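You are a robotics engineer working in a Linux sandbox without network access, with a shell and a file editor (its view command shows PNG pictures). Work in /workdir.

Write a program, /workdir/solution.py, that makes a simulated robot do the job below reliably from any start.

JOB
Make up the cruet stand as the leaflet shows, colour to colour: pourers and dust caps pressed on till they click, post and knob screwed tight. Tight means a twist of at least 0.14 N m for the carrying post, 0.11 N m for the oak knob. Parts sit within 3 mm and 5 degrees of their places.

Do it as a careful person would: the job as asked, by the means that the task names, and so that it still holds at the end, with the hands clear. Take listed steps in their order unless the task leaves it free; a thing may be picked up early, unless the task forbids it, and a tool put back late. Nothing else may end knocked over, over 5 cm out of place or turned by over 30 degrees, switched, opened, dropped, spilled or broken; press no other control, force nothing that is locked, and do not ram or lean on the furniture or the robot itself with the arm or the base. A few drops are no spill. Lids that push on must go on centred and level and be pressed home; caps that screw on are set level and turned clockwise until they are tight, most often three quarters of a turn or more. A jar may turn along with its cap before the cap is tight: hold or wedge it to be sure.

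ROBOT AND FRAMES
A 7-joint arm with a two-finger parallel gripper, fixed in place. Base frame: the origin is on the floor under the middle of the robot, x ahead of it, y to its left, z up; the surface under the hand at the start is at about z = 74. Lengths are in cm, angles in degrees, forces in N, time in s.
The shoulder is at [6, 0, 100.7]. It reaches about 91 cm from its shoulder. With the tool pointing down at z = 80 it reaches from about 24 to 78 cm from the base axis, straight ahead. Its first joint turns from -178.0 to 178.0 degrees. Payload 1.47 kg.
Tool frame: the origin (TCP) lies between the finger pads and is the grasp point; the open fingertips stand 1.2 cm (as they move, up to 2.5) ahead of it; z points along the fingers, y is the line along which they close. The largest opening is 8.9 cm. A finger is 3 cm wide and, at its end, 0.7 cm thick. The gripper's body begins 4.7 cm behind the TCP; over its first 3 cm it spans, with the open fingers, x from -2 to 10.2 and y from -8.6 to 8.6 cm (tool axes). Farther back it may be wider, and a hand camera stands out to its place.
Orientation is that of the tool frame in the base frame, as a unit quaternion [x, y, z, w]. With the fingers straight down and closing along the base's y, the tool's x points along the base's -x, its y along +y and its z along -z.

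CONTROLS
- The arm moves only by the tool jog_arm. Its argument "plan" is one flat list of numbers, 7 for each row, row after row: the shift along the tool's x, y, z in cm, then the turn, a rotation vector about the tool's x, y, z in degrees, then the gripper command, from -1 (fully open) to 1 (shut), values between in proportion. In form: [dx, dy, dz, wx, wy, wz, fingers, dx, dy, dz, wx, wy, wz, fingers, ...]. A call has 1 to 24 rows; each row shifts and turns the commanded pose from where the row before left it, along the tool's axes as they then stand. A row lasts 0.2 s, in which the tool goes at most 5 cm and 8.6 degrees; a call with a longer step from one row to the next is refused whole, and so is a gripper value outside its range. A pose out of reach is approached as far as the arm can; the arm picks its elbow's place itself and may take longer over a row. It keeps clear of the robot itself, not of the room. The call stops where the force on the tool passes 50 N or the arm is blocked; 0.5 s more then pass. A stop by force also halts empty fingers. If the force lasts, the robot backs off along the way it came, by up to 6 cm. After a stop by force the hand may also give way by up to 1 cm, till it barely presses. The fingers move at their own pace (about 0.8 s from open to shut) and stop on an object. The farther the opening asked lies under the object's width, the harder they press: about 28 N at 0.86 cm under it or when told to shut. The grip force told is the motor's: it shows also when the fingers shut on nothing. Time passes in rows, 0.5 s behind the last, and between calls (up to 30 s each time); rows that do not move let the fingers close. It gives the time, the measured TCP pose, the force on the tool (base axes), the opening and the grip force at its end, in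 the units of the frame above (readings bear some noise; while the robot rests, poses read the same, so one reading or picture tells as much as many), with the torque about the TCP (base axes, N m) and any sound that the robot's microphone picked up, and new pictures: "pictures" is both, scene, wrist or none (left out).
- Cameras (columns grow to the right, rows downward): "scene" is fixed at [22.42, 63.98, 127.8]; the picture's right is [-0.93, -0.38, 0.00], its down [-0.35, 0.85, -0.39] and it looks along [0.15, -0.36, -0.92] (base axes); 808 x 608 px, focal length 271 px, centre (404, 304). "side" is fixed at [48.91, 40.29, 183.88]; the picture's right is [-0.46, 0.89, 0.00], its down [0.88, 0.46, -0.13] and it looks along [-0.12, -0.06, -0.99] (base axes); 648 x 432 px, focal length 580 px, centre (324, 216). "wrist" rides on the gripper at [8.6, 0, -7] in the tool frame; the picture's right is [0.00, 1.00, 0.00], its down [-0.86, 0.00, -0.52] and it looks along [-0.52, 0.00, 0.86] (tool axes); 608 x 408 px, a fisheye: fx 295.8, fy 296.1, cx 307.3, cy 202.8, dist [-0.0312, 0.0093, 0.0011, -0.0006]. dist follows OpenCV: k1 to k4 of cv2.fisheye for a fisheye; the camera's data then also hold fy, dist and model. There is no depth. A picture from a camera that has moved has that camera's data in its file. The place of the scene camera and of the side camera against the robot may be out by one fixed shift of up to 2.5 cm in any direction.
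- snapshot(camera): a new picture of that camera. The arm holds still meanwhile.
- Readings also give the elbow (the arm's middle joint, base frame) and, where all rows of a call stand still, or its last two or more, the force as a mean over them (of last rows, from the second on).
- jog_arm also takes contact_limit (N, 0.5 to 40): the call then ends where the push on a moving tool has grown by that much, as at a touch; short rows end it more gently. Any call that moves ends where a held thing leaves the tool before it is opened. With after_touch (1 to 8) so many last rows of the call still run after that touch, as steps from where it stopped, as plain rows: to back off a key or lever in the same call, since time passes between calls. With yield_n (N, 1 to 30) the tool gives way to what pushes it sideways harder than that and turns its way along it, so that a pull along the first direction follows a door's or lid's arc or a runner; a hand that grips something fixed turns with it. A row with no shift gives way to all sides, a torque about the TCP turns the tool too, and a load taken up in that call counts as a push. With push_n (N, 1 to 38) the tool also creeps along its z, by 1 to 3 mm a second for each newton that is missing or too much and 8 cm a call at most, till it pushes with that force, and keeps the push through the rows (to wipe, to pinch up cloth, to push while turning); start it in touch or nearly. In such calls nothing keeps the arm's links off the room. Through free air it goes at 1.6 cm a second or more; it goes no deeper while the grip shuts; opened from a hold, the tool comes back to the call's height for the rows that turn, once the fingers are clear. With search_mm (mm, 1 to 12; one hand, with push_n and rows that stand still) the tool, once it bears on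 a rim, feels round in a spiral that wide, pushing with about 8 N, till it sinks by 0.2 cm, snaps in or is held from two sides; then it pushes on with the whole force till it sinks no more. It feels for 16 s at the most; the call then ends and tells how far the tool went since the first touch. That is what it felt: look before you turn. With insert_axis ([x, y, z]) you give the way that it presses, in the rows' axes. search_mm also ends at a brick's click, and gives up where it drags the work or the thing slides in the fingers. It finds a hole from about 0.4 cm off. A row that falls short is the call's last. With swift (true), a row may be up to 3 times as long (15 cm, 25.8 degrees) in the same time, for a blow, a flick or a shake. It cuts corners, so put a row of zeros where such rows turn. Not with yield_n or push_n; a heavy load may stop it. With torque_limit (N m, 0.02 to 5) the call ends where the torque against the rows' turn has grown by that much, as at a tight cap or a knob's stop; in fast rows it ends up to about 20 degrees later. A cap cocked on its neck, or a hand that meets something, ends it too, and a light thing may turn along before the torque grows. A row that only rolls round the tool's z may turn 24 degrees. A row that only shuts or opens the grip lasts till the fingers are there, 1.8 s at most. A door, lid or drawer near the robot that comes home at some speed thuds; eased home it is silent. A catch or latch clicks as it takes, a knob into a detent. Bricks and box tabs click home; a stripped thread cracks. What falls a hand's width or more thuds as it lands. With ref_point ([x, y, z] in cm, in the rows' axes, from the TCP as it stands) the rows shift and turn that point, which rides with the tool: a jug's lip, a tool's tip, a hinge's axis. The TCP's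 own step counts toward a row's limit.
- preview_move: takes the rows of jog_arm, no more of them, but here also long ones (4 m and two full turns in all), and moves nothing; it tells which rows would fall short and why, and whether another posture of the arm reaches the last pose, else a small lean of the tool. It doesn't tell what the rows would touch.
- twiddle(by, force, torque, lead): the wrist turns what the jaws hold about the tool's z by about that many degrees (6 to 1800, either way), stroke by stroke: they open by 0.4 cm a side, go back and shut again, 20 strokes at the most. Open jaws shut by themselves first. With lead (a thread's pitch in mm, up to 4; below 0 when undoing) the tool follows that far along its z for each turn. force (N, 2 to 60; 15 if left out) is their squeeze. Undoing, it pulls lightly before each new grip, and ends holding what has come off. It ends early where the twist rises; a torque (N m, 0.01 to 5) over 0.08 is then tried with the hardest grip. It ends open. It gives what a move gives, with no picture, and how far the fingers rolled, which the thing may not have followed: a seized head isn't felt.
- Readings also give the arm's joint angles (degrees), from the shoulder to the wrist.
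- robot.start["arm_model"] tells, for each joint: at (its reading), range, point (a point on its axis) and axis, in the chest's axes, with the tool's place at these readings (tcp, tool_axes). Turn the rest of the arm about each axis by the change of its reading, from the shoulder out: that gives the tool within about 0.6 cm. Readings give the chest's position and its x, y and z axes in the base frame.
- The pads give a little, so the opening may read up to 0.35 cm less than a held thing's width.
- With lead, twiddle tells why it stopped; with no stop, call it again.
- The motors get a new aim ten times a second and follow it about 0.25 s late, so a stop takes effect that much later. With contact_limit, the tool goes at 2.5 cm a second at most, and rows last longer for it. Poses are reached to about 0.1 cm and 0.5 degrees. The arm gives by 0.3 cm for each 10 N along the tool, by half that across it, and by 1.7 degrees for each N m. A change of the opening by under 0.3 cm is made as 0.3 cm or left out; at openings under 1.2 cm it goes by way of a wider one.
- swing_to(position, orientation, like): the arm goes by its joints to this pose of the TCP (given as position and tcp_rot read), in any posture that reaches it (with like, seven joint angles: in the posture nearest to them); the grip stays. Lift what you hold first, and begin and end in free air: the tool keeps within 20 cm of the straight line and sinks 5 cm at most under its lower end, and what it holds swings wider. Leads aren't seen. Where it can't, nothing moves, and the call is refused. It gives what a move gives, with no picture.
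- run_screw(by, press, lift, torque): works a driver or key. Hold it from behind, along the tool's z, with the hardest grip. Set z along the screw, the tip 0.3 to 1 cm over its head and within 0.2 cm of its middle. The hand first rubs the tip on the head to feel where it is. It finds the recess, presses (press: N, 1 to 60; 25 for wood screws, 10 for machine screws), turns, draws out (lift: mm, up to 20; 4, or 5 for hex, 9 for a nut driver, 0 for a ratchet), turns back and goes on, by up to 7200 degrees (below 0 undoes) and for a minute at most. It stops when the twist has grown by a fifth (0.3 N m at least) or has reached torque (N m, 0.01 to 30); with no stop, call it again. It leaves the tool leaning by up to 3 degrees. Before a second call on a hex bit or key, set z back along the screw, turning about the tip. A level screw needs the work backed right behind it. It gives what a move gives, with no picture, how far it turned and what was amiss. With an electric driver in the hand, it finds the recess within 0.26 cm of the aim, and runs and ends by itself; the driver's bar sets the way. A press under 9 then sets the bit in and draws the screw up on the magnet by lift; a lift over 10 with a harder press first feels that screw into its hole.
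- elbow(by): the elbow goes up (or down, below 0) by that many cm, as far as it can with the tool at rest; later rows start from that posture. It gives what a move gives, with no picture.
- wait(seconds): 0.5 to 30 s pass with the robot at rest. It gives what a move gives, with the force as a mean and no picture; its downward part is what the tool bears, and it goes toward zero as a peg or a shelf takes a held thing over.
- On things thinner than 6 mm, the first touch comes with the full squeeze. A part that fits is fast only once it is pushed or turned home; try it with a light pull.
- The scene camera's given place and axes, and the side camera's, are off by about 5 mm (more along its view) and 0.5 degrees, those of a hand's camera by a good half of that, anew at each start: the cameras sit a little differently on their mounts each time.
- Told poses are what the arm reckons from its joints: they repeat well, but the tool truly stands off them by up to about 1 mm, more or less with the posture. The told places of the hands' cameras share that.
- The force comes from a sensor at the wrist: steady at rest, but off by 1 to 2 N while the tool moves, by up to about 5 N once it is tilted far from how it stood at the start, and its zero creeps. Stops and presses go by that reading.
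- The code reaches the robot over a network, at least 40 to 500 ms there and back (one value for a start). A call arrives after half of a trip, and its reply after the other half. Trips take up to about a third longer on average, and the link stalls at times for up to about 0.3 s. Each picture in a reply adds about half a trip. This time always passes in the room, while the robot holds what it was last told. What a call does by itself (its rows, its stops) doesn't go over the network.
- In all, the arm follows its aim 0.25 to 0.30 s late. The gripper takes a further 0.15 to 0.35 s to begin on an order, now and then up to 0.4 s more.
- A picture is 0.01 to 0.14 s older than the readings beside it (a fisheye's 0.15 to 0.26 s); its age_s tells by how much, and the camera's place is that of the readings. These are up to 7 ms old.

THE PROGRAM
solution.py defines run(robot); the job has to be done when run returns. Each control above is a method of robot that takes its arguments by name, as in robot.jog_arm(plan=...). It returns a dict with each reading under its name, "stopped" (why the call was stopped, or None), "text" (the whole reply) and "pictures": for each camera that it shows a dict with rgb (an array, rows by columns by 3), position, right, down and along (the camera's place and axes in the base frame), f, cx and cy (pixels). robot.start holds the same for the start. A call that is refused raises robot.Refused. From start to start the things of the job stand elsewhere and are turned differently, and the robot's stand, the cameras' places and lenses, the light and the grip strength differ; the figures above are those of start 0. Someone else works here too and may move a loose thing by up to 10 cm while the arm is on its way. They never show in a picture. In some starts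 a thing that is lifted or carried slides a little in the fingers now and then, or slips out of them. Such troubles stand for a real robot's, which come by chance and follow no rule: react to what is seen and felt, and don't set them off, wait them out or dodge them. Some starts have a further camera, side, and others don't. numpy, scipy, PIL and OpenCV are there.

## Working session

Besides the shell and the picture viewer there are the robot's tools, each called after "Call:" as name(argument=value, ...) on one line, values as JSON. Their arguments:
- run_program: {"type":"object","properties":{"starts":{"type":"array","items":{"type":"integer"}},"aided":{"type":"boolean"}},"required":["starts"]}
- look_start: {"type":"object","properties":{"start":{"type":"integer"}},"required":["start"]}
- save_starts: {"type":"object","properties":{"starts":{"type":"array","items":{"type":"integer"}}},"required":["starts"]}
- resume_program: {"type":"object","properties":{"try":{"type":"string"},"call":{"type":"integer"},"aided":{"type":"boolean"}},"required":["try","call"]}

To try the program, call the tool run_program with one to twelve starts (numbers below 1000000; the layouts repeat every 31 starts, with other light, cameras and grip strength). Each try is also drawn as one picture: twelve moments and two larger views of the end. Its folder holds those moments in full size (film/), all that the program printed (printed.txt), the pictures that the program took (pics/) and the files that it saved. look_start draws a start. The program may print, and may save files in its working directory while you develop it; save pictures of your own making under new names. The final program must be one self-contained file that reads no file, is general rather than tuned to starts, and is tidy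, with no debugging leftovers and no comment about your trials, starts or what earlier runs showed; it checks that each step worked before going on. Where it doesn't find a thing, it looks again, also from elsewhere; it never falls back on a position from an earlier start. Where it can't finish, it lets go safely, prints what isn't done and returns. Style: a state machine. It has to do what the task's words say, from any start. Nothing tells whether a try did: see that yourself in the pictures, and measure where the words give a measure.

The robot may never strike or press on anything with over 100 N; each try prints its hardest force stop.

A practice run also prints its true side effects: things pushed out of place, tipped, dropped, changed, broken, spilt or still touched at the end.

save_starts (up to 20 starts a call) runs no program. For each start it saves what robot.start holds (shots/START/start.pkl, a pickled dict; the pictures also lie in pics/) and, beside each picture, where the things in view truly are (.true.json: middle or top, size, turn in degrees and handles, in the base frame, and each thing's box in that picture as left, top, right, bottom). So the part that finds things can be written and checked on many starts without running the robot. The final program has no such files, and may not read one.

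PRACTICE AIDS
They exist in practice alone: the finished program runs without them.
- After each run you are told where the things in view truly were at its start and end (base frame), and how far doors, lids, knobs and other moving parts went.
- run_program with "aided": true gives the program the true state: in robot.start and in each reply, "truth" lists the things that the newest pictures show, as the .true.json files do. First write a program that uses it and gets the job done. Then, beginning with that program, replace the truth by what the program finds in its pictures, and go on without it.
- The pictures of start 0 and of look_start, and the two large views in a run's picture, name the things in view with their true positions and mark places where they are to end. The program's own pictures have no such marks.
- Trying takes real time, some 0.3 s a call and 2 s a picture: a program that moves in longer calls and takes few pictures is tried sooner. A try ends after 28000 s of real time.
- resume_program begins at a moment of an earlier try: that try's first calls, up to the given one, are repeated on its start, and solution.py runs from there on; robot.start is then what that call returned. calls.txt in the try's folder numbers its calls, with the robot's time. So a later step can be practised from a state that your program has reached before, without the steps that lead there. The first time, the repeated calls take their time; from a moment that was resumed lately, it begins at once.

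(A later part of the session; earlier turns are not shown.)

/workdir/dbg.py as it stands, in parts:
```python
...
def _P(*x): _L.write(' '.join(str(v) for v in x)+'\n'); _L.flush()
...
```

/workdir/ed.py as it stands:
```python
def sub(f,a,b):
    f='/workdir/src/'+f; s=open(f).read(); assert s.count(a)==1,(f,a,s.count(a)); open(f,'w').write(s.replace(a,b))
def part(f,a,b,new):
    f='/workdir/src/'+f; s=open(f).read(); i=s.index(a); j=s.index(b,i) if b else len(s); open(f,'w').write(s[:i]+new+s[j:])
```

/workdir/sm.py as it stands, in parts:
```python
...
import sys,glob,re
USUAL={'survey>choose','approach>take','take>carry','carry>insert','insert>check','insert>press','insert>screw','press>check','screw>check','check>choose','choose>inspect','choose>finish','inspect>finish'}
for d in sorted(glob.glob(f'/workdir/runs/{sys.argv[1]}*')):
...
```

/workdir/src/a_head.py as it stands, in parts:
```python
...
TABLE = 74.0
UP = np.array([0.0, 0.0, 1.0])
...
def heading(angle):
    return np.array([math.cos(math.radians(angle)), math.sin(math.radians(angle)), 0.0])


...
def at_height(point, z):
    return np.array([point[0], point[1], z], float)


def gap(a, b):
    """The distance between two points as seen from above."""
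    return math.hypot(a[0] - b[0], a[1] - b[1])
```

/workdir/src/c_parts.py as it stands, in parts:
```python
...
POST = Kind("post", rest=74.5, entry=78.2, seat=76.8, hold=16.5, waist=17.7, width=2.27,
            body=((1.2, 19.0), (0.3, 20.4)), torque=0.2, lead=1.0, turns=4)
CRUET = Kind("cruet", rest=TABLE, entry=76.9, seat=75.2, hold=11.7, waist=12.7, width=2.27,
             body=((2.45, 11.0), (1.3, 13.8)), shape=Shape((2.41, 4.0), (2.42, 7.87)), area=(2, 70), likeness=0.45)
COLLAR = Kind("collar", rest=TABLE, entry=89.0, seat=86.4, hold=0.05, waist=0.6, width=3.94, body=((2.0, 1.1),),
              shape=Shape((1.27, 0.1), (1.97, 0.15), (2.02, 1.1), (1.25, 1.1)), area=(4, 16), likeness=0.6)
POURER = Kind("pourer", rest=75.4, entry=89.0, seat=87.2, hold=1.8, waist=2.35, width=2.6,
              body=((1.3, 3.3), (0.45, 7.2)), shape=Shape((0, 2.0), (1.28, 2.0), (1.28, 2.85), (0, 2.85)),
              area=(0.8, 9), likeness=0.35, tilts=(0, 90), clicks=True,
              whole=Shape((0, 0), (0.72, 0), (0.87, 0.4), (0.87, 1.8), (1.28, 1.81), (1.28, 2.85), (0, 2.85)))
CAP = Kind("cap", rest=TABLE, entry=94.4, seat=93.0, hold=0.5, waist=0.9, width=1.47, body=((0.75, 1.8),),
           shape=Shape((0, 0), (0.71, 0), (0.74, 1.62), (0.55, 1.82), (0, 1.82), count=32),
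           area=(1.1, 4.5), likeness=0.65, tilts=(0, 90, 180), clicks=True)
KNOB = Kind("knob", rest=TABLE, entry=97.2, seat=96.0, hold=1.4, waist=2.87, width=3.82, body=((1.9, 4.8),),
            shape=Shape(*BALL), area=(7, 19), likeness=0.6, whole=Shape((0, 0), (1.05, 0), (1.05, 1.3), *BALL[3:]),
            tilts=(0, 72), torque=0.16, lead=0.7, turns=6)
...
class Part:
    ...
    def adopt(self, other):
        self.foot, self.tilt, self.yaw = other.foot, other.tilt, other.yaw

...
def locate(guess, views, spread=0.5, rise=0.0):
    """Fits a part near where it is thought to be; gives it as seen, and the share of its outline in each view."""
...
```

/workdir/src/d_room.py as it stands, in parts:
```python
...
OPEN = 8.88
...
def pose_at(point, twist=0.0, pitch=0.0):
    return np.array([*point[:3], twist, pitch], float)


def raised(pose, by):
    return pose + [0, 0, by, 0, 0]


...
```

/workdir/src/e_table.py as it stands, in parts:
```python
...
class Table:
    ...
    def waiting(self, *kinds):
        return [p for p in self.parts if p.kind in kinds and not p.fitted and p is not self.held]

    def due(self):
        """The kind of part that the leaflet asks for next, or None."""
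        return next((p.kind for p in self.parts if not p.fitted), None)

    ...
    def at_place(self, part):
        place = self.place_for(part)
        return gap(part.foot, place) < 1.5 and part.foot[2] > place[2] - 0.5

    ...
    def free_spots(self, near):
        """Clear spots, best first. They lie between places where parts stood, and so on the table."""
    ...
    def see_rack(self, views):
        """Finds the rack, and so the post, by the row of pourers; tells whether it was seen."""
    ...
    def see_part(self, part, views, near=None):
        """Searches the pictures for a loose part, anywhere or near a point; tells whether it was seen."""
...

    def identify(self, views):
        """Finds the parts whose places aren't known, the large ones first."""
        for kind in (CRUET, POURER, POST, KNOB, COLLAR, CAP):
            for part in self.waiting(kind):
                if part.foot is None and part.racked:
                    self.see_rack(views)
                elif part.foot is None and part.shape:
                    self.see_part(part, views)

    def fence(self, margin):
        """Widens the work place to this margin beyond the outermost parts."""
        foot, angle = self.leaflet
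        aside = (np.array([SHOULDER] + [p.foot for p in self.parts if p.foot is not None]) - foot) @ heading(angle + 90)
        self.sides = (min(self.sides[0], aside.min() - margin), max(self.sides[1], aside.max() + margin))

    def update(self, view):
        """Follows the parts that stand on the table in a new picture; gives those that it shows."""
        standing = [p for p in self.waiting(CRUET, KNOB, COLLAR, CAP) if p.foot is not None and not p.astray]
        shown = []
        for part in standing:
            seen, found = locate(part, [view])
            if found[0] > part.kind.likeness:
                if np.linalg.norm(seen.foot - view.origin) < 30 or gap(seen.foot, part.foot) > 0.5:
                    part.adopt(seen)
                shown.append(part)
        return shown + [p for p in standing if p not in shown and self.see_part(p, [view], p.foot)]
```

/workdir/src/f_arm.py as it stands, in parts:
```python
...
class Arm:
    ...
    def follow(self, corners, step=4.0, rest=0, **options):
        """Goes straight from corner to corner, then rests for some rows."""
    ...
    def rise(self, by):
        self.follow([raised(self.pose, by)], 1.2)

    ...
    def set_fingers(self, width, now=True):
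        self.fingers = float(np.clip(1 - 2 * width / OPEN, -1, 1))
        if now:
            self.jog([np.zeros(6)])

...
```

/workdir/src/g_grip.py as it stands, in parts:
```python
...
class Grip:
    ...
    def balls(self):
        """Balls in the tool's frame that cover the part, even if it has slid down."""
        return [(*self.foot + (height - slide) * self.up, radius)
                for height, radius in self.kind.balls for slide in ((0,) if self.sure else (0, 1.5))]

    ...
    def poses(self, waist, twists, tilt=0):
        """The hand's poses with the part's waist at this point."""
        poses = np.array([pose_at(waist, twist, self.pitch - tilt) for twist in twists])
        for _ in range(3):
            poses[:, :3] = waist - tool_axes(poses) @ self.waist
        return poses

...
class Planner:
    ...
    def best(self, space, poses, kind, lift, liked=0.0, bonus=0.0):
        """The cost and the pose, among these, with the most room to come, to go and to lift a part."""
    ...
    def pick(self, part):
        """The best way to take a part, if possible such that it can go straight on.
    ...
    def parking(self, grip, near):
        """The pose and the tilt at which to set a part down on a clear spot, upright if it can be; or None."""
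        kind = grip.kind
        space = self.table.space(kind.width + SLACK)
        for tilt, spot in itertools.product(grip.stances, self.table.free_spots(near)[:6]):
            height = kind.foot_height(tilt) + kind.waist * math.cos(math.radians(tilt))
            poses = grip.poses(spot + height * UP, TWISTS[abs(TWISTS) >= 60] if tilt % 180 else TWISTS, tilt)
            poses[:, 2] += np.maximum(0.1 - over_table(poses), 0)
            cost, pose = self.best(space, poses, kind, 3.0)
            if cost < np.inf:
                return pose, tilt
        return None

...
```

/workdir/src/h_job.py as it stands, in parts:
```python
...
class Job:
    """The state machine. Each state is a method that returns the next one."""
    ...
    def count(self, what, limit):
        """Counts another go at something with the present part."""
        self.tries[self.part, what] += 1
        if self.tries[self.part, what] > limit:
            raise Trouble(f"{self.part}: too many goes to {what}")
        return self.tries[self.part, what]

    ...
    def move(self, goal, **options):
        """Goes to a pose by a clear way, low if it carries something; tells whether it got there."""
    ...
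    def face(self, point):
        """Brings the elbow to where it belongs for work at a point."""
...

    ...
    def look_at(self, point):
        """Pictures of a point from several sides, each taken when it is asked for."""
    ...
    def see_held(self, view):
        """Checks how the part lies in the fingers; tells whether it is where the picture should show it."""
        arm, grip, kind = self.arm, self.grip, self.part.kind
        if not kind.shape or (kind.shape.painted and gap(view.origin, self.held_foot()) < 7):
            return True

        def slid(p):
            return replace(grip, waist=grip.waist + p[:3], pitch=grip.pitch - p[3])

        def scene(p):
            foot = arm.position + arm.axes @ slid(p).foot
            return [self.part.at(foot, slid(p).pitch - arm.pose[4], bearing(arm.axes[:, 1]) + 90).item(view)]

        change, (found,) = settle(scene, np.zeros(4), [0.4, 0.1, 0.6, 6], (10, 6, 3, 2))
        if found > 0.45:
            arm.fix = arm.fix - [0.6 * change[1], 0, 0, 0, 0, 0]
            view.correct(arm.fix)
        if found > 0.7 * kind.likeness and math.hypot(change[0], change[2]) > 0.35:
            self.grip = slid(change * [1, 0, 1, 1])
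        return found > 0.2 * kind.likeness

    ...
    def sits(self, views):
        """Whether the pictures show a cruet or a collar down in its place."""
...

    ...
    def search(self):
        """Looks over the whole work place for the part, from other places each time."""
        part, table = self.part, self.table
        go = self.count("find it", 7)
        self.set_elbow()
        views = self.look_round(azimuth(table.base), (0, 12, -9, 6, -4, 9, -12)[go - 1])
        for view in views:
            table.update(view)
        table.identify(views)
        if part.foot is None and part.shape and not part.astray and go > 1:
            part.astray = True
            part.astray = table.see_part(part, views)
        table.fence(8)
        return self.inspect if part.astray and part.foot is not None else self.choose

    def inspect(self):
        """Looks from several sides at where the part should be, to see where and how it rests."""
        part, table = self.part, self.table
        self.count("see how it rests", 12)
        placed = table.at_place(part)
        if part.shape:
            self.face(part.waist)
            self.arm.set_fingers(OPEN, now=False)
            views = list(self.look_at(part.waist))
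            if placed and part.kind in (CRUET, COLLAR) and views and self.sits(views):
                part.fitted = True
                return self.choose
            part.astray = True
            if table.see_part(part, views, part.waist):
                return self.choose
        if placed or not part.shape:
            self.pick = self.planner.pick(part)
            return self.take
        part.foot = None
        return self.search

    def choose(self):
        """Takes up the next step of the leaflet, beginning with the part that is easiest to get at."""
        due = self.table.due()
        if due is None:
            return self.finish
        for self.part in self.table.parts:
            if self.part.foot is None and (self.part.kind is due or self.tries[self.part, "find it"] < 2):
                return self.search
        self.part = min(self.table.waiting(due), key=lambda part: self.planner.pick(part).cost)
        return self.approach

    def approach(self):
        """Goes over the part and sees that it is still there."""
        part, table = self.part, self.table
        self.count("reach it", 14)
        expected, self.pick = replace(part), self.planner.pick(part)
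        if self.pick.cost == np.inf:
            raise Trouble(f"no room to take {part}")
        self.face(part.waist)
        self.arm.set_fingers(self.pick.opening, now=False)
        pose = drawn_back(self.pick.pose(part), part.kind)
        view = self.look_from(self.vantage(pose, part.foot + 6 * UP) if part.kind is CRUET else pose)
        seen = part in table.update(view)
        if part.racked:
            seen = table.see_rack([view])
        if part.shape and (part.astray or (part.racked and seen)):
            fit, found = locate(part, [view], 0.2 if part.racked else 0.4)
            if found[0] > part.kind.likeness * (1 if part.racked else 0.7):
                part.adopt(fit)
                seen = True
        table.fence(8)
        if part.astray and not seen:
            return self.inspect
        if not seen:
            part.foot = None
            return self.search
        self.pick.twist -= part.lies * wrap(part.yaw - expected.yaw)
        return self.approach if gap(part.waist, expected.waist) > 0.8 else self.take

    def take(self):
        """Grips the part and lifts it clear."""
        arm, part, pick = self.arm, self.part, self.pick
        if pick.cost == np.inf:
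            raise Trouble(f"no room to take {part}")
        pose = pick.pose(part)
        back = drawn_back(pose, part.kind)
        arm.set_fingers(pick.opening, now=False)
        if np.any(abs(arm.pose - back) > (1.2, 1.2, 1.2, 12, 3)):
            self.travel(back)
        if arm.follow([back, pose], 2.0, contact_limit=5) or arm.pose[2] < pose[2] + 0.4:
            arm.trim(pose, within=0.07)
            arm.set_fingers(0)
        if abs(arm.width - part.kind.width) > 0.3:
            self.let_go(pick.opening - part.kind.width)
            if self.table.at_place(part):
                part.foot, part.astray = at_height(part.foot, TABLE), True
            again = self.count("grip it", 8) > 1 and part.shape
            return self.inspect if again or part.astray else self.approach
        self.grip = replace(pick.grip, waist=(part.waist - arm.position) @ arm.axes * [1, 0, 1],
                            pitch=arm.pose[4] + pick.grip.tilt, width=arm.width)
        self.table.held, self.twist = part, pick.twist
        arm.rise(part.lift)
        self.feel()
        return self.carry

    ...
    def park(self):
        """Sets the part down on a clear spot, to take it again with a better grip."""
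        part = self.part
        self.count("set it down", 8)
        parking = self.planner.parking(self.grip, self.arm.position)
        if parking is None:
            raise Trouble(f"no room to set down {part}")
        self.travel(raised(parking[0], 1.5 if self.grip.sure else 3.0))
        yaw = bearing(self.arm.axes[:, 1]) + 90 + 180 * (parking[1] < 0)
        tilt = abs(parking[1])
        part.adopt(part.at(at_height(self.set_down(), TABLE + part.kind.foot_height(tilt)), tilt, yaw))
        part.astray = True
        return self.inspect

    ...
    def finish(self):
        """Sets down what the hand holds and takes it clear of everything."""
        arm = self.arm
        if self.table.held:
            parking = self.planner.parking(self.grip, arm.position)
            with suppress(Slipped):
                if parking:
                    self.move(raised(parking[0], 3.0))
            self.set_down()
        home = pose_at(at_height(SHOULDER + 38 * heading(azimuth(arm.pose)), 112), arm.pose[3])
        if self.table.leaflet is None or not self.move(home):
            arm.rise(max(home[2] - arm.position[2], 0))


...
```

```bash
cd /workdir && grep -h "knob\|post" runs/022_start17/log.txt runs/022_start12/log.txt | cut -c1-330; grep -h "knob" runs/020_start17/log.txt | cut -c1-300; sed -n '/t521/,/t590/p' runs/022_start12/log.txt | cut -c1-250 | head -12; ls runs/022_start22/pics | tail -8
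```

```text
t59.0 approach>take post q3 -9 n3 cpu0 pitch 16.0 twist 0 cost 4.4 foot [43.63 63.86 74.5 ] err [-0.03 -0.06  0.  ] tilt 0
t65.4 take>carry post q3 -8 n3 cpu0 w 2.35 g 28.0 F [-0.1, -0.3, -1.8] foot [43.62 63.8  77.81] err [-0.02 -0.01 -0.01] tilt 0
t69.7 carry>insert post q3 9 n1 cpu0 w 2.32 g 27.9 F [0.1, -0.2, -1.5] foot [ 5.66 55.77 80.05] err [ 0.04 -0.    0.05] tilt 0 aim [0. 0.] tw 0.0 P 16
t78.6 insert>screw post q3 9 n5 cpu0 w 2.32 g 28.0 F [0.3, 0.6, -1.8] foot [ 5.7  55.62 77.23] err [ 0.04 -0.03 -0.03] tilt 0 <touch z96.48>
t186.4 screw>check post q3 39 n4 cpu0  <rolled 1060.0 z96.03> <the twist at the wrist rose to the torque asked for [5.66, 55.69, 95.98] [0.0, 0.0, 0.3]> <rolled 353.0 z95.98>
t189.5 check>choose post q3 40 n2 cpu0 err [ 0.02 -0.    0.  ] tilt 0
t702.1 approach>take knob q3 17 n1 cpu0 pitch 0 twist 0 cost 2.4 foot [-9.6  58.72 74.  ] 
t708.9 take>carry knob q3 16 n4 cpu0 w 3.83 g 28.1 F [0.3, 0.2, -0.4] foot [-9.56 58.72 75.98] 
t713.1 carry>insert knob q3 16 n1 cpu0 w 3.83 g 27.9 F [-0.2, 0.2, -0.3] foot [ 5.61 55.75 99.2 ]  aim [0.04 0.02] tw 0.0 P 0 <see_held [ 0.21 -0.01 -0.06 -0.73] [0.51]>
t760.2 insert>screw knob q3 17 n27 cpu0 w 3.83 g 28.2 F [-2.3, -0.4, -0.2] foot [ 5.67 55.47 96.37]  <touch z101.05> <touch z100.97> <touch z101.15> <touch z101.02> <touch z100.97> <touch z101.13> <touch z101.05> <touch z100.95> <touch z100.33>
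t928.6 screw>check knob q3 39 n5 cpu0  <rolled 1060.0 z100.13> <rolled 890.0 z100.01> <the twist at the wrist rose to the torque asked for [5.63, 55.64, 100.08] [0.4, 0.0, -0.1]> <rolled 184.0 z100.08>
t931.0 check>choose knob q3 39 n2 cpu0 
t931.0 choose>finish knob q3 39 n0 cpu0 
t933.6 finish>None knob q3 31 n1 cpu0 
t67.0 approach>take post q3 -14 n3 cpu0 pitch 0.0 twist 0 cost 2.4 foot [54.33 -1.08 74.5 ] err [-0.03  0.08  0.  ] tilt 0
t74.0 take>carry post q3 -13 n3 cpu0 w 2.31 g 28.2 F [0.0, 0.1, -1.5] foot [54.31 -1.02 77.84] err [-0.01 -0.06 -0.04] tilt 0
t78.5 carry>insert post q3 8 n1 cpu0 w 2.31 g 27.9 F [0.2, 0.1, -1.4] foot [50.55 36.23 80.12] err [-0.06 -0.06 -0.02] tilt 0 aim [0. 0.] tw 0.0 P -0
t85.1 insert>screw post q3 8 n2 cpu0 w 2.2 g 27.7 F [1.9, 2.8, -2.4] foot [50.55 36.35 77.22] err [ 0.05  0.05 -0.02] tilt 0 <touch z96.17>
t199.6 screw>check post q3 17 n7 cpu0  <rolled 1060.0 z96.02> <the twist at the wrist rose to the torque asked for [50.62, 36.41, 95.97] [0.2, -0.2, -0.1]> <rolled 362.0 z95.97>
t203.0 check>choose post q3 18 n2 cpu0 err [0.02 0.15 0.  ] tilt 0
t873.5 approach>take knob q3 11 n1 cpu0 pitch 20 twist 0 cost 4.9 foot [46.41 67.95 74.  ] 
t880.6 take>carry knob q3 10 n3 cpu0 w 3.85 g 27.7 F [-0.4, -0.2, -0.7] foot [46.45 67.87 75.92] 
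t886.1 carry>insert knob q3 9 n1 cpu0 w 3.85 g 27.8 F [-0.5, 0.1, -0.5] foot [41.27 28.81 99.17]  aim [0.08 0.06] tw 0.0 P 20 <see_held [ 0.12 -0.01 -0.21 -0.33] [0.84]>
t895.0 insert>screw knob q3 11 n3 cpu0 w 3.81 g 27.6 F [-0.2, -0.3, 0.6] foot [50.66 36.43 96.43]  <touch z100.68>
t1068.3 screw>check knob q3 18 n5 cpu0  <rolled 1060.0 z100.11> <rolled 900.0 z99.95> <the twist at the wrist rose to the torque asked for [50.6, 36.39, 99.92] [0.2, 0.3, -0.4]> <rolled 182.0 z99.92>
t1071.3 check>choose knob q3 18 n2 cpu0 
t1071.3 choose>finish knob q3 18 n0 cpu0 
t1074.1 finish>None knob q3 15 n1 cpu0 
t735.8 approach>take knob q3 25 n1 pitch 0 twist 0.0 foot [-9.6  58.78 74.  ] 
t742.8 take>carry knob q3 24 n4 w 3.81 g 27.8 F [0.1, 0.2, -0.4] foot [-9.57 58.78 75.92] 
t747.1 carry>insert knob q3 25 n1 w 3.81 g 28.0 F [-0.1, -0.1, -0.4] foot [ 5.75 55.75 99.21]  tight [0.32] loose [ 0.06  0.03  0.01 -1.81] [0.41] aim [0.03 0.04] tw 0.0
t757.8 insert>screw knob q3 25 n5 w 3.81 g 27.9 F [0.0, 0.3, 0.1] foot [ 5.63 55.57 96.43]  <touch z101.06> <touch z100.39>
t929.0 screw>check knob q3 39 n8  <rolled 1050.0 z100.2> <rolled 900.0 z100.16> <the twist at the wrist rose to the torque asked for [5.65, 55.59, 100.17] [0.2, 0.0, -0.1]> <rolled 183.0 z100.17>
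t931.4 check>choose knob q3 39 n2 seen [0.03 0.02 0.05] [0.89] 
t931.4 choose>finish knob q3 39 n0 
t934.0 finish>None knob q3 32 n1 
t521.2 take pourer (green) EXC !! Slipped() [ 58.08  12.59  83.05 -30.2    0.23] [0.0, -0.2, 1.2] 0.66 <!! stopped in row 3: the held thing left the tool; the commanded pose is now the measured one [58.08, 12.59, 83.05] [0.0, -0.2, 1.2]>
t524.1 slipped>park pourer (green) q3 -26 n6 cpu0 w 0.66 g 27.6 F [0.1, 0.0, -0.5] foot [58.1 12.6 81.7] err [ 0.03  0.12 -3.3 ] tilt 0 !!
t536.1 park>inspect pourer (green) q3 -2 n5 cpu0 foot [33.45 57.08 74.  ] err [-0.25 -0.78  0.  ] tilt 0 !! <touch z81.66>
t553.3 inspect>choose pourer (green) q3 -22 n4 cpu1 foot [33.16 56.18 74.  ] err [0.04 0.12 0.  ] tilt 0
t560.3 approach>take pourer (green) q3 -2 n1 cpu0 pitch 0 twist 0 cost 2.4 foot [33.12 56.17 74.  ] err [0.08 0.13 0.  ] tilt 0
t567.8 take>carry pourer (green) q3 -1 n3 cpu0 w 2.55 g 27.9 F [-0.1, -0.2, -0.5] foot [33.05 56.15 76.01] err [ 0.05  0.15 -0.01] tilt 0
t572.1 carry>insert pourer (green) q3 -10 n1 cpu0 w 2.55 g 27.8 F [0.3, -0.2, -0.3] foot [54.05 41.92 90.98] err [0.05 0.08 0.02] tilt 0 aim [-0.17  0.03] tw 0.0 P 0 <see_held [-0.01  0.01 -0.02 -1.46] [0.38]>
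t583.2 insert>press pourer (green) q3 -10 n5 cpu0 w 2.55 g 28.2 F [-0.5, 0.1, 0.3] foot [53.9  41.96 87.38] err [0.09 0.15 0.02] tilt 0 <touch z91.68>
t594.5 press>check pourer (green) q3 -9 n8 cpu0 w 2.55 g 27.6 F [-2.9, -1.0, 17.6] foot [54.01 42.05 87.22] err [ 0.13  0.1  -0.02] tilt 1 <snap F17.6 z91.52>
t601.6 check>choose pourer (green) q3 -9 n5 cpu0 err [-0.17  0.21  0.  ] tilt 0
t605.9 approach>take pourer (blue) q3 -14 n1 cpu0 pitch 0.0 twist -40 cost 4.6 foot [56.88  8.37 75.4 ] 
t615.4 take>carry pourer (blue) q3 -16 n4 cpu0 w 2.59 g 27.9 F [0.1, 0.0, -0.5] foot [56.81  8.4  78.7 ] 
219_wrist.json
219_wrist.png
220_wrist.json
220_wrist.png
221_wrist.json
221_wrist.png
222_wrist.json
222_wrist.png
```

```bash
cd /workdir && python - <<'E'
from ed import *
part('e_table.py','    def identify(self','    def fence','''    def see_astray(self, part, views, near=None):
        """The same, for a part that may have fallen."""
        known, part.astray = part.astray, True
        seen = bool(part.shape) and self.see_part(part, views, near)
        part.astray = known or seen
        return seen

    def confirm(self, part, views):
        """Fits a part where it is thought to be; tells whether the pictures show it there."""
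        rack_seen = part.racked and self.see_rack(views)
        if not part.shape:
            return rack_seen
        seen, found = locate(part, views, 0.2 if part.racked else 0.4)
        if found.max() > part.kind.likeness:
            part.adopt(seen)
        return found.max() > part.kind.likeness

    def identify(self, views):
        """Finds the parts whose places aren't known, the large ones first."""
        for kind in (CRUET, POURER, POST, KNOB, COLLAR, CAP):
            for part in self.waiting(kind):
                if part.foot is None and part.racked:
                    self.see_rack(views)
                elif part.foot is None and part.shape:
                    self.see_part(part, views)

''')
part('e_table.py','    def update(self',None,'''    def update(self, view):
        """Follows the parts that stand on the table in a new picture."""
        unseen = []
        for part in self.waiting(CRUET, KNOB, COLLAR, CAP):
            if part.foot is not None and not part.astray:
                seen, found = locate(part, [view])
                if found[0] <= part.kind.likeness:
                    unseen.append(part)
                elif np.linalg.norm(seen.foot - view.origin) < 30 or gap(seen.foot, part.foot) > 0.5:
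                    part.adopt(seen)
        for part in unseen:
            self.see_part(part, [view], part.foot)
''')
sub('h_job.py','''        if part.foot is None and part.shape and not part.astray and go > 1:
            part.astray = True
            part.astray = table.see_part(part, views)
''','''        if part.foot is None and not part.astray and go > 1:
            table.see_astray(part, views)
''')
part('h_job.py','    def inspect(self','    def choose','''    def inspect(self):
        """Looks from several sides at where the part should be, to see where and how it rests."""
        part, table = self.part, self.table
        self.count("see how it rests", 12)
        expected, placed = replace(part), table.at_place(part)
        self.face(part.waist)
        self.arm.set_fingers(OPEN, now=False)
        views = list(self.look_at(part.waist))
        if views and placed and part.kind in (CRUET, COLLAR) and self.sits(views):
            part.fitted = True
            return self.choose
        undisturbed = views and not (placed or part.astray) and table.confirm(part, views)
        seen = undisturbed or table.see_astray(part, views, part.waist)
        if seen and (gap(part.waist, expected.waist) > 0.8 or part.kind is not table.due()):
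            return self.choose
        if seen or placed or (part.astray and not part.shape):
            self.pick = self.planner.pick(part)
            return self.take
        part.foot = None
        return self.search

''')
part('h_job.py','        seen = part in table.update(view)','        self.pick.twist -=','''        table.update(view)
        table.fence(8)
        if not table.confirm(part, [view]):
            return self.inspect
''')
part('h_job.py','            if self.table.at_place(part):\n                part.foot, part.astray','        self.grip = replace(pick.grip','''            self.count("grip it", 8)
            if self.table.at_place(part):
                part.foot, part.astray = at_height(part.foot, TABLE), True
            part.astray = not part.racked
            return self.inspect
''')
sub('h_job.py','''        if found > 0.7 * kind.likeness and math.hypot(change[0], change[2]) > 0.35:
''','''        doubt = 0.1 if self.tries[self.part, "get it in"] else 0.35
        if found > 0.7 * kind.likeness and math.hypot(change[0], change[2]) > doubt:
''')
sub('h_job.py','1.5 if self.grip.sure else 3.0','1.5 if self.grip.sure else 5.0')
sub('h_job.py','self.move(raised(parking[0], 3.0))','self.move(raised(parking[0], 5.0))')
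sub('g_grip.py','(0, 1.5))]','(0, 2, 4))]')
sub('g_grip.py','self.best(space, poses, kind, 3.0)','self.best(space, poses, kind, 5.0)')
E
sed -i "s/'choose>inspect','choose>finish','inspect>finish'/'choose>finish'/" sm.py
cat > hook_drop.py <<'E'

# forced drops: chosen parts are let fall once on their way
_rng=None; _dropped=set()
_carry=Job.carry
def _c(self):
    global _rng
    p,arm,table=self.part,self.arm,self.table
    if _rng is None: _rng=np.random.default_rng(int(abs(table.base[0])*10)+_SEED)
    if p not in _dropped and p.kind.name in _DROP and _rng.random()<_DROP[p.kind.name]:
        _dropped.add(p)
        spots=table.free_spots(table.base)[:5]; s=spots[_rng.integers(len(spots))]
        z={'post':79,'cruet':78}.get(p.kind.name,_rng.uniform(78,90))
        pose=self.grip.poses(at_height(s,z+p.kind.waist),[_rng.uniform(-60,60)],self.grip.tilt)[0]
        if self.move(pose):
            arm.set_fingers(p.kind.width+1,now=False)
            arm.follow([pose_at(arm.pose[:3]+3*heading(_rng.uniform(0,360))+(p.kind is POST)*5*UP,*arm.pose[3:])],1.0,rest=2)
            arm.rise(3); arm.set_fingers(0); _P('t0 FORCED-DROP',p,pose)
            raise Slipped
    _dropped.add(p)
    return _carry(self)
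_c.__name__='carry'; Job.carry=_c
E
echo "_SEED=0; _DROP=dict(pourer=0.75,cap=0.75,knob=1,collar=0.25,cruet=0.25)" > tmp/opt.py
./build.sh "dbg.py tmp/opt.py hook_drop.py"
```

```text
1680 solution.py
```

Call:
run_program(starts=[22,26,3,8], aided=true)

```text
start 22: the program ran to its end; ended at 874 s after 290 calls; force stops 0; side effects: cruet pourer blue on the floor; picture: runs/023_start22/film.png
truly, at the start (base frame, cm): marble cruet base middle [7.8, 51.2, 76.1], turned -3.0 degrees; olive oil cruet middle [5.2, 34.0, 80.9], turned 150.0 degrees; cork drip collar middle [18.6, 31.5, 74.5], turned 12.0 degrees; sunflower oil cruet middle [-20.2, 45.5, 80.9], turned 115.0 degrees; cork drip collar middle [51.2, 55.3, 74.5], turned 136.0 degrees; wine vinegar cruet middle [-6.8, 31.3, 80.9], turned 83.0 degrees; cork drip collar middle [54.5, 43.6, 74.5], turned -179.0 degrees; rice vinegar cruet middle [-18.8, 57.1, 80.9], turned -140.0 degrees; cork drip collar middle [26.8, 34.6, 74.5], turned -6.0 degrees; carrying post middle [42.3, 57.5, 84.7], turned -90.0 degrees; green pourer middle [28.0, 57.5, 79.0], turned 0.0 degrees; green dust cap middle [27.7, 72.8, 74.9], turned 168.0 degrees; yellow pourer middle [37.0, 57.5, 79.0], turned 0.0 degrees; yellow dust cap middle [-9.2, 48.0, 74.9], turned -132.0 degrees; red pourer middle [23.5, 57.5, 79.0], turned 0.0 degrees; red dust cap middle [26.6, 65.2, 74.9], turned -7.0 degrees
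truly, at the end (base frame, cm): marble cruet base middle [7.8, 51.2, 76.1], turned -3.0 degrees; olive oil cruet middle [3.3, 56.0, 82.1], turned 148.0 degrees; cork drip collar middle [12.3, 46.3, 86.9], turned 26.0 degrees; sunflower oil cruet middle [12.7, 55.6, 82.1], turned 63.0 degrees; cork drip collar middle [12.7, 55.5, 86.9], turned 168.0 degrees; wine vinegar cruet middle [2.7, 46.7, 82.1], turned 55.0 degrees; cork drip collar middle [3.3, 56.1, 86.9], turned -127.0 degrees; rice vinegar cruet middle [12.2, 46.3, 82.1], turned -171.0 degrees; cork drip collar middle [2.8, 46.7, 86.9], turned 19.0 degrees; carrying post middle [7.8, 51.2, 87.0], turned -59.0 degrees; green pourer middle [25.8, 32.5, 75.3], turned 152.0 degrees; green dust cap middle [27.7, 72.8, 74.9], turned 168.0 degrees; yellow pourer middle [33.5, 31.3, 75.3], turned 82.0 degrees; yellow dust cap middle [-9.2, 48.0, 74.9], turned -132.0 degrees; red pourer middle [52.3, 48.4, 75.3], turned -20.0 degrees; red dust cap middle [26.6, 65.2, 74.9], turned -7.0 degrees
Stopping: pourer (blue): too many goes to find it
Not done: pourer (blue)
Not done: pourer (red)
Not done: pourer (yellow)
Not done: pourer (green)
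Not done: cap (blue)
Not done: cap (red)
Not done: cap (yellow)
Not done: cap (green)
Not done: knob

start 26: the program ran to its end; ended at 1023 s after 345 calls; force stops 0; side effects: none; picture: runs/023_start26/film.png
truly, at the start (base frame, cm): marble cruet base middle [4.3, 49.2, 76.1], turned 57.0 degrees; olive oil cruet middle [-23.6, 62.3, 80.9], turned -82.0 degrees; cork drip collar middle [8.2, 31.1, 74.5], turned -50.0 degrees; sunflower oil cruet middle [-16.2, 57.1, 80.9], turned 95.0 degrees; cork drip collar middle [40.3, 46.5, 74.5], turned 162.0 degrees; wine vinegar cruet middle [-5.5, 31.6, 80.9], turned -100.0 degrees; cork drip collar middle [25.1, 37.5, 74.5], turned 93.0 degrees; rice vinegar cruet middle [-23.3, 36.5, 80.9], turned -174.0 degrees; cork drip collar middle [48.3, 40.3, 74.5], turned 137.0 degrees; carrying post middle [46.3, 58.0, 84.7], turned -92.0 degrees; green pourer middle [32.0, 58.6, 79.0], turned -2.0 degrees; green dust cap middle [30.7, 40.1, 74.9], turned 116.0 degrees; yellow pourer middle [41.0, 58.2, 79.0], turned -2.0 degrees; yellow dust cap middle [54.8, 36.4, 74.9], turned 96.0 degrees; red pourer middle [27.5, 58.8, 79.0], turned -2.0 degrees; red dust cap middle [40.9, 37.8, 74.9], turned -15.0 degrees
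truly, at the end (base frame, cm): marble cruet base middle [4.3, 49.2, 76.1], turned 57.0 degrees; olive oil cruet middle [-2.2, 47.8, 82.1], turned -147.0 degrees; cork drip collar middle [10.8, 50.6, 86.9], turned -60.0 degrees; sunflower oil cruet middle [2.9, 55.6, 82.1], turned 23.0 degrees; cork drip collar middle [3.0, 55.5, 86.9], turned -160.0 degrees; wine vinegar cruet middle [5.7, 42.7, 82.1], turned 174.0 degrees; cork drip collar middle [5.8, 42.7, 86.9], turned 170.0 degrees; rice vinegar cruet middle [10.9, 50.6, 82.1], turned 102.0 degrees; cork drip collar middle [-2.1, 47.7, 86.9], turned -147.0 degrees; carrying post middle [4.3, 49.2, 87.0], turned -57.0 degrees; green pourer middle [-2.2, 47.8, 90.8], turned 35.0 degrees; green dust cap middle [30.7, 40.1, 74.9], turned 116.0 degrees; yellow pourer middle [23.4, 47.3, 77.6], turned -28.0 degrees; yellow dust cap middle [54.8, 36.4, 74.9], turned 96.0 degrees; red pourer middle [5.7, 42.7, 90.8], turned -167.0 degrees; red dust cap middle [40.9, 37.8, 74.9], turned -15.0 degrees
Stopping: the base wasn't found
Not done: pourer (yellow)
Not done: cap (blue)
Not done: cap (red)
Not done: cap (yellow)
Not done: cap (green)
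Not done: knob

start 3: the program ran to its end; ended at 1197 s after 389 calls; force stops 0; side effects: none; picture: runs/023_start3/film.png
truly, at the start (base frame, cm): marble cruet base middle [48.0, 9.5, 76.1], turned 4.0 degrees; olive oil cruet middle [60.5, 34.2, 80.9], turned -12.0 degrees; cork drip collar middle [39.0, -35.1, 74.5], turned -92.0 degrees; sunflower oil cruet middle [42.0, 42.7, 80.9], turned -164.0 degrees; cork drip collar middle [64.1, 2.3, 74.5], turned 21.0 degrees; wine vinegar cruet middle [33.5, 22.8, 80.9], turned 140.0 degrees; cork drip collar middle [47.8, -5.0, 74.5], turned -75.0 degrees; rice vinegar cruet middle [28.9, 35.6, 80.9], turned 175.0 degrees; cork drip collar middle [31.9, -26.0, 74.5], turned -179.0 degrees; carrying post middle [57.5, -27.3, 84.7], turned 180.0 degrees; green pourer middle [57.5, -13.0, 79.0], turned -90.0 degrees; green dust cap middle [39.5, -8.9, 74.9], turned -5.0 degrees; yellow pourer middle [57.5, -22.0, 79.0], turned -90.0 degrees; yellow dust cap middle [69.9, -14.4, 74.9], turned -22.0 degrees; red pourer middle [57.5, -8.5, 79.0], turned -90.0 degrees; red dust cap middle [35.4, 5.1, 74.9], turned -8.0 degrees
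truly, at the end (base frame, cm): marble cruet base middle [48.0, 9.5, 76.1], turned 4.0 degrees; olive oil cruet middle [43.0, 13.9, 82.1], turned -43.0 degrees; cork drip collar middle [43.0, 13.9, 86.9], turned -45.0 degrees; sunflower oil cruet middle [52.3, 14.6, 82.1], turned 174.0 degrees; cork drip collar middle [53.0, 5.1, 86.9], turned 45.0 degrees; wine vinegar cruet middle [43.5, 4.5, 82.1], turned 107.0 degrees; cork drip collar middle [43.6, 4.6, 86.9], turned -57.0 degrees; rice vinegar cruet middle [53.0, 5.1, 82.1], turned 104.0 degrees; cork drip collar middle [52.3, 14.5, 86.9], turned -106.0 degrees; carrying post middle [48.0, 9.5, 87.0], turned -146.0 degrees; green pourer middle [38.3, 42.0, 75.3], turned 20.0 degrees; green dust cap middle [39.5, -8.9, 74.9], turned -5.0 degrees; yellow pourer middle [52.3, 14.6, 90.8], turned 28.0 degrees; yellow dust cap middle [69.9, -14.4, 74.9], turned -22.0 degrees; red pourer middle [43.5, 4.5, 90.8], turned 63.0 degrees; red dust cap middle [35.4, 5.1, 74.9], turned -8.0 degrees
Stopping: pourer (green): too many goes to set it down
Not done: pourer (green)
Not done: cap (blue)
Not done: cap (red)
Not done: cap (yellow)
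Not done: cap (green)
Not done: knob

start 8: the program ran to its end; ended at 911 s after 294 calls; force stops 0; side effects: none; picture: runs/023_start8/film.png
truly, at the start (base frame, cm): marble cruet base middle [12.0, 49.0, 76.1], turned 0.0 degrees; olive oil cruet middle [-10.0, 49.2, 80.9], turned 10.0 degrees; cork drip collar middle [34.6, 40.9, 74.5], turned -88.0 degrees; sunflower oil cruet middle [14.6, 64.5, 80.9], turned 146.0 degrees; cork drip collar middle [44.5, 33.8, 74.5], turned 64.0 degrees; wine vinegar cruet middle [-3.2, 62.9, 80.9], turned -12.0 degrees; cork drip collar middle [18.6, 33.6, 74.5], turned 165.0 degrees; rice vinegar cruet middle [-15.7, 60.6, 80.9], turned -96.0 degrees; cork drip collar middle [48.0, 40.9, 74.5], turned 17.0 degrees; carrying post middle [46.4, 63.1, 84.7], turned -87.0 degrees; green pourer middle [32.1, 62.3, 79.0], turned 3.0 degrees; green dust cap middle [13.2, 28.4, 74.9], turned 126.0 degrees; yellow pourer middle [41.1, 62.8, 79.0], turned 3.0 degrees; yellow dust cap middle [21.4, 28.2, 74.9], turned 127.0 degrees; red pourer middle [27.6, 62.0, 79.0], turned 3.0 degrees; red dust cap middle [31.7, 36.1, 74.9], turned 163.0 degrees
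truly, at the end (base frame, cm): marble cruet base middle [12.0, 49.0, 76.1], turned 0.0 degrees; olive oil cruet middle [7.2, 53.7, 82.1], turned -39.0 degrees; cork drip collar middle [16.6, 44.3, 86.9], turned -81.0 degrees; sunflower oil cruet middle [16.8, 53.8, 82.1], turned 132.0 degrees; cork drip collar middle [16.8, 53.7, 86.9], turned 91.0 degrees; wine vinegar cruet middle [7.2, 44.3, 82.1], turned -22.0 degrees; cork drip collar middle [7.3, 44.3, 86.9], turned -166.0 degrees; rice vinegar cruet middle [16.6, 44.3, 82.1], turned -129.0 degrees; cork drip collar middle [7.3, 53.7, 86.9], turned 62.0 degrees; carrying post middle [12.0, 49.0, 87.0], turned -61.0 degrees; green pourer middle [45.9, 38.9, 75.3], turned 15.0 degrees; green dust cap middle [13.2, 28.4, 74.9], turned 126.0 degrees; yellow pourer middle [16.8, 53.8, 90.8], turned -53.0 degrees; yellow dust cap middle [21.4, 28.2, 74.9], turned 127.0 degrees; red pourer middle [-15.5, 53.5, 75.3], turned 85.0 degrees; red dust cap middle [31.7, 36.1, 74.9], turned 163.0 degrees
Stopping: the base wasn't found
Not done: pourer (red)
Not done: pourer (green)
Not done: cap (blue)
Not done: cap (red)
Not done: cap (yellow)
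Not done: cap (green)
Not done: knob
```

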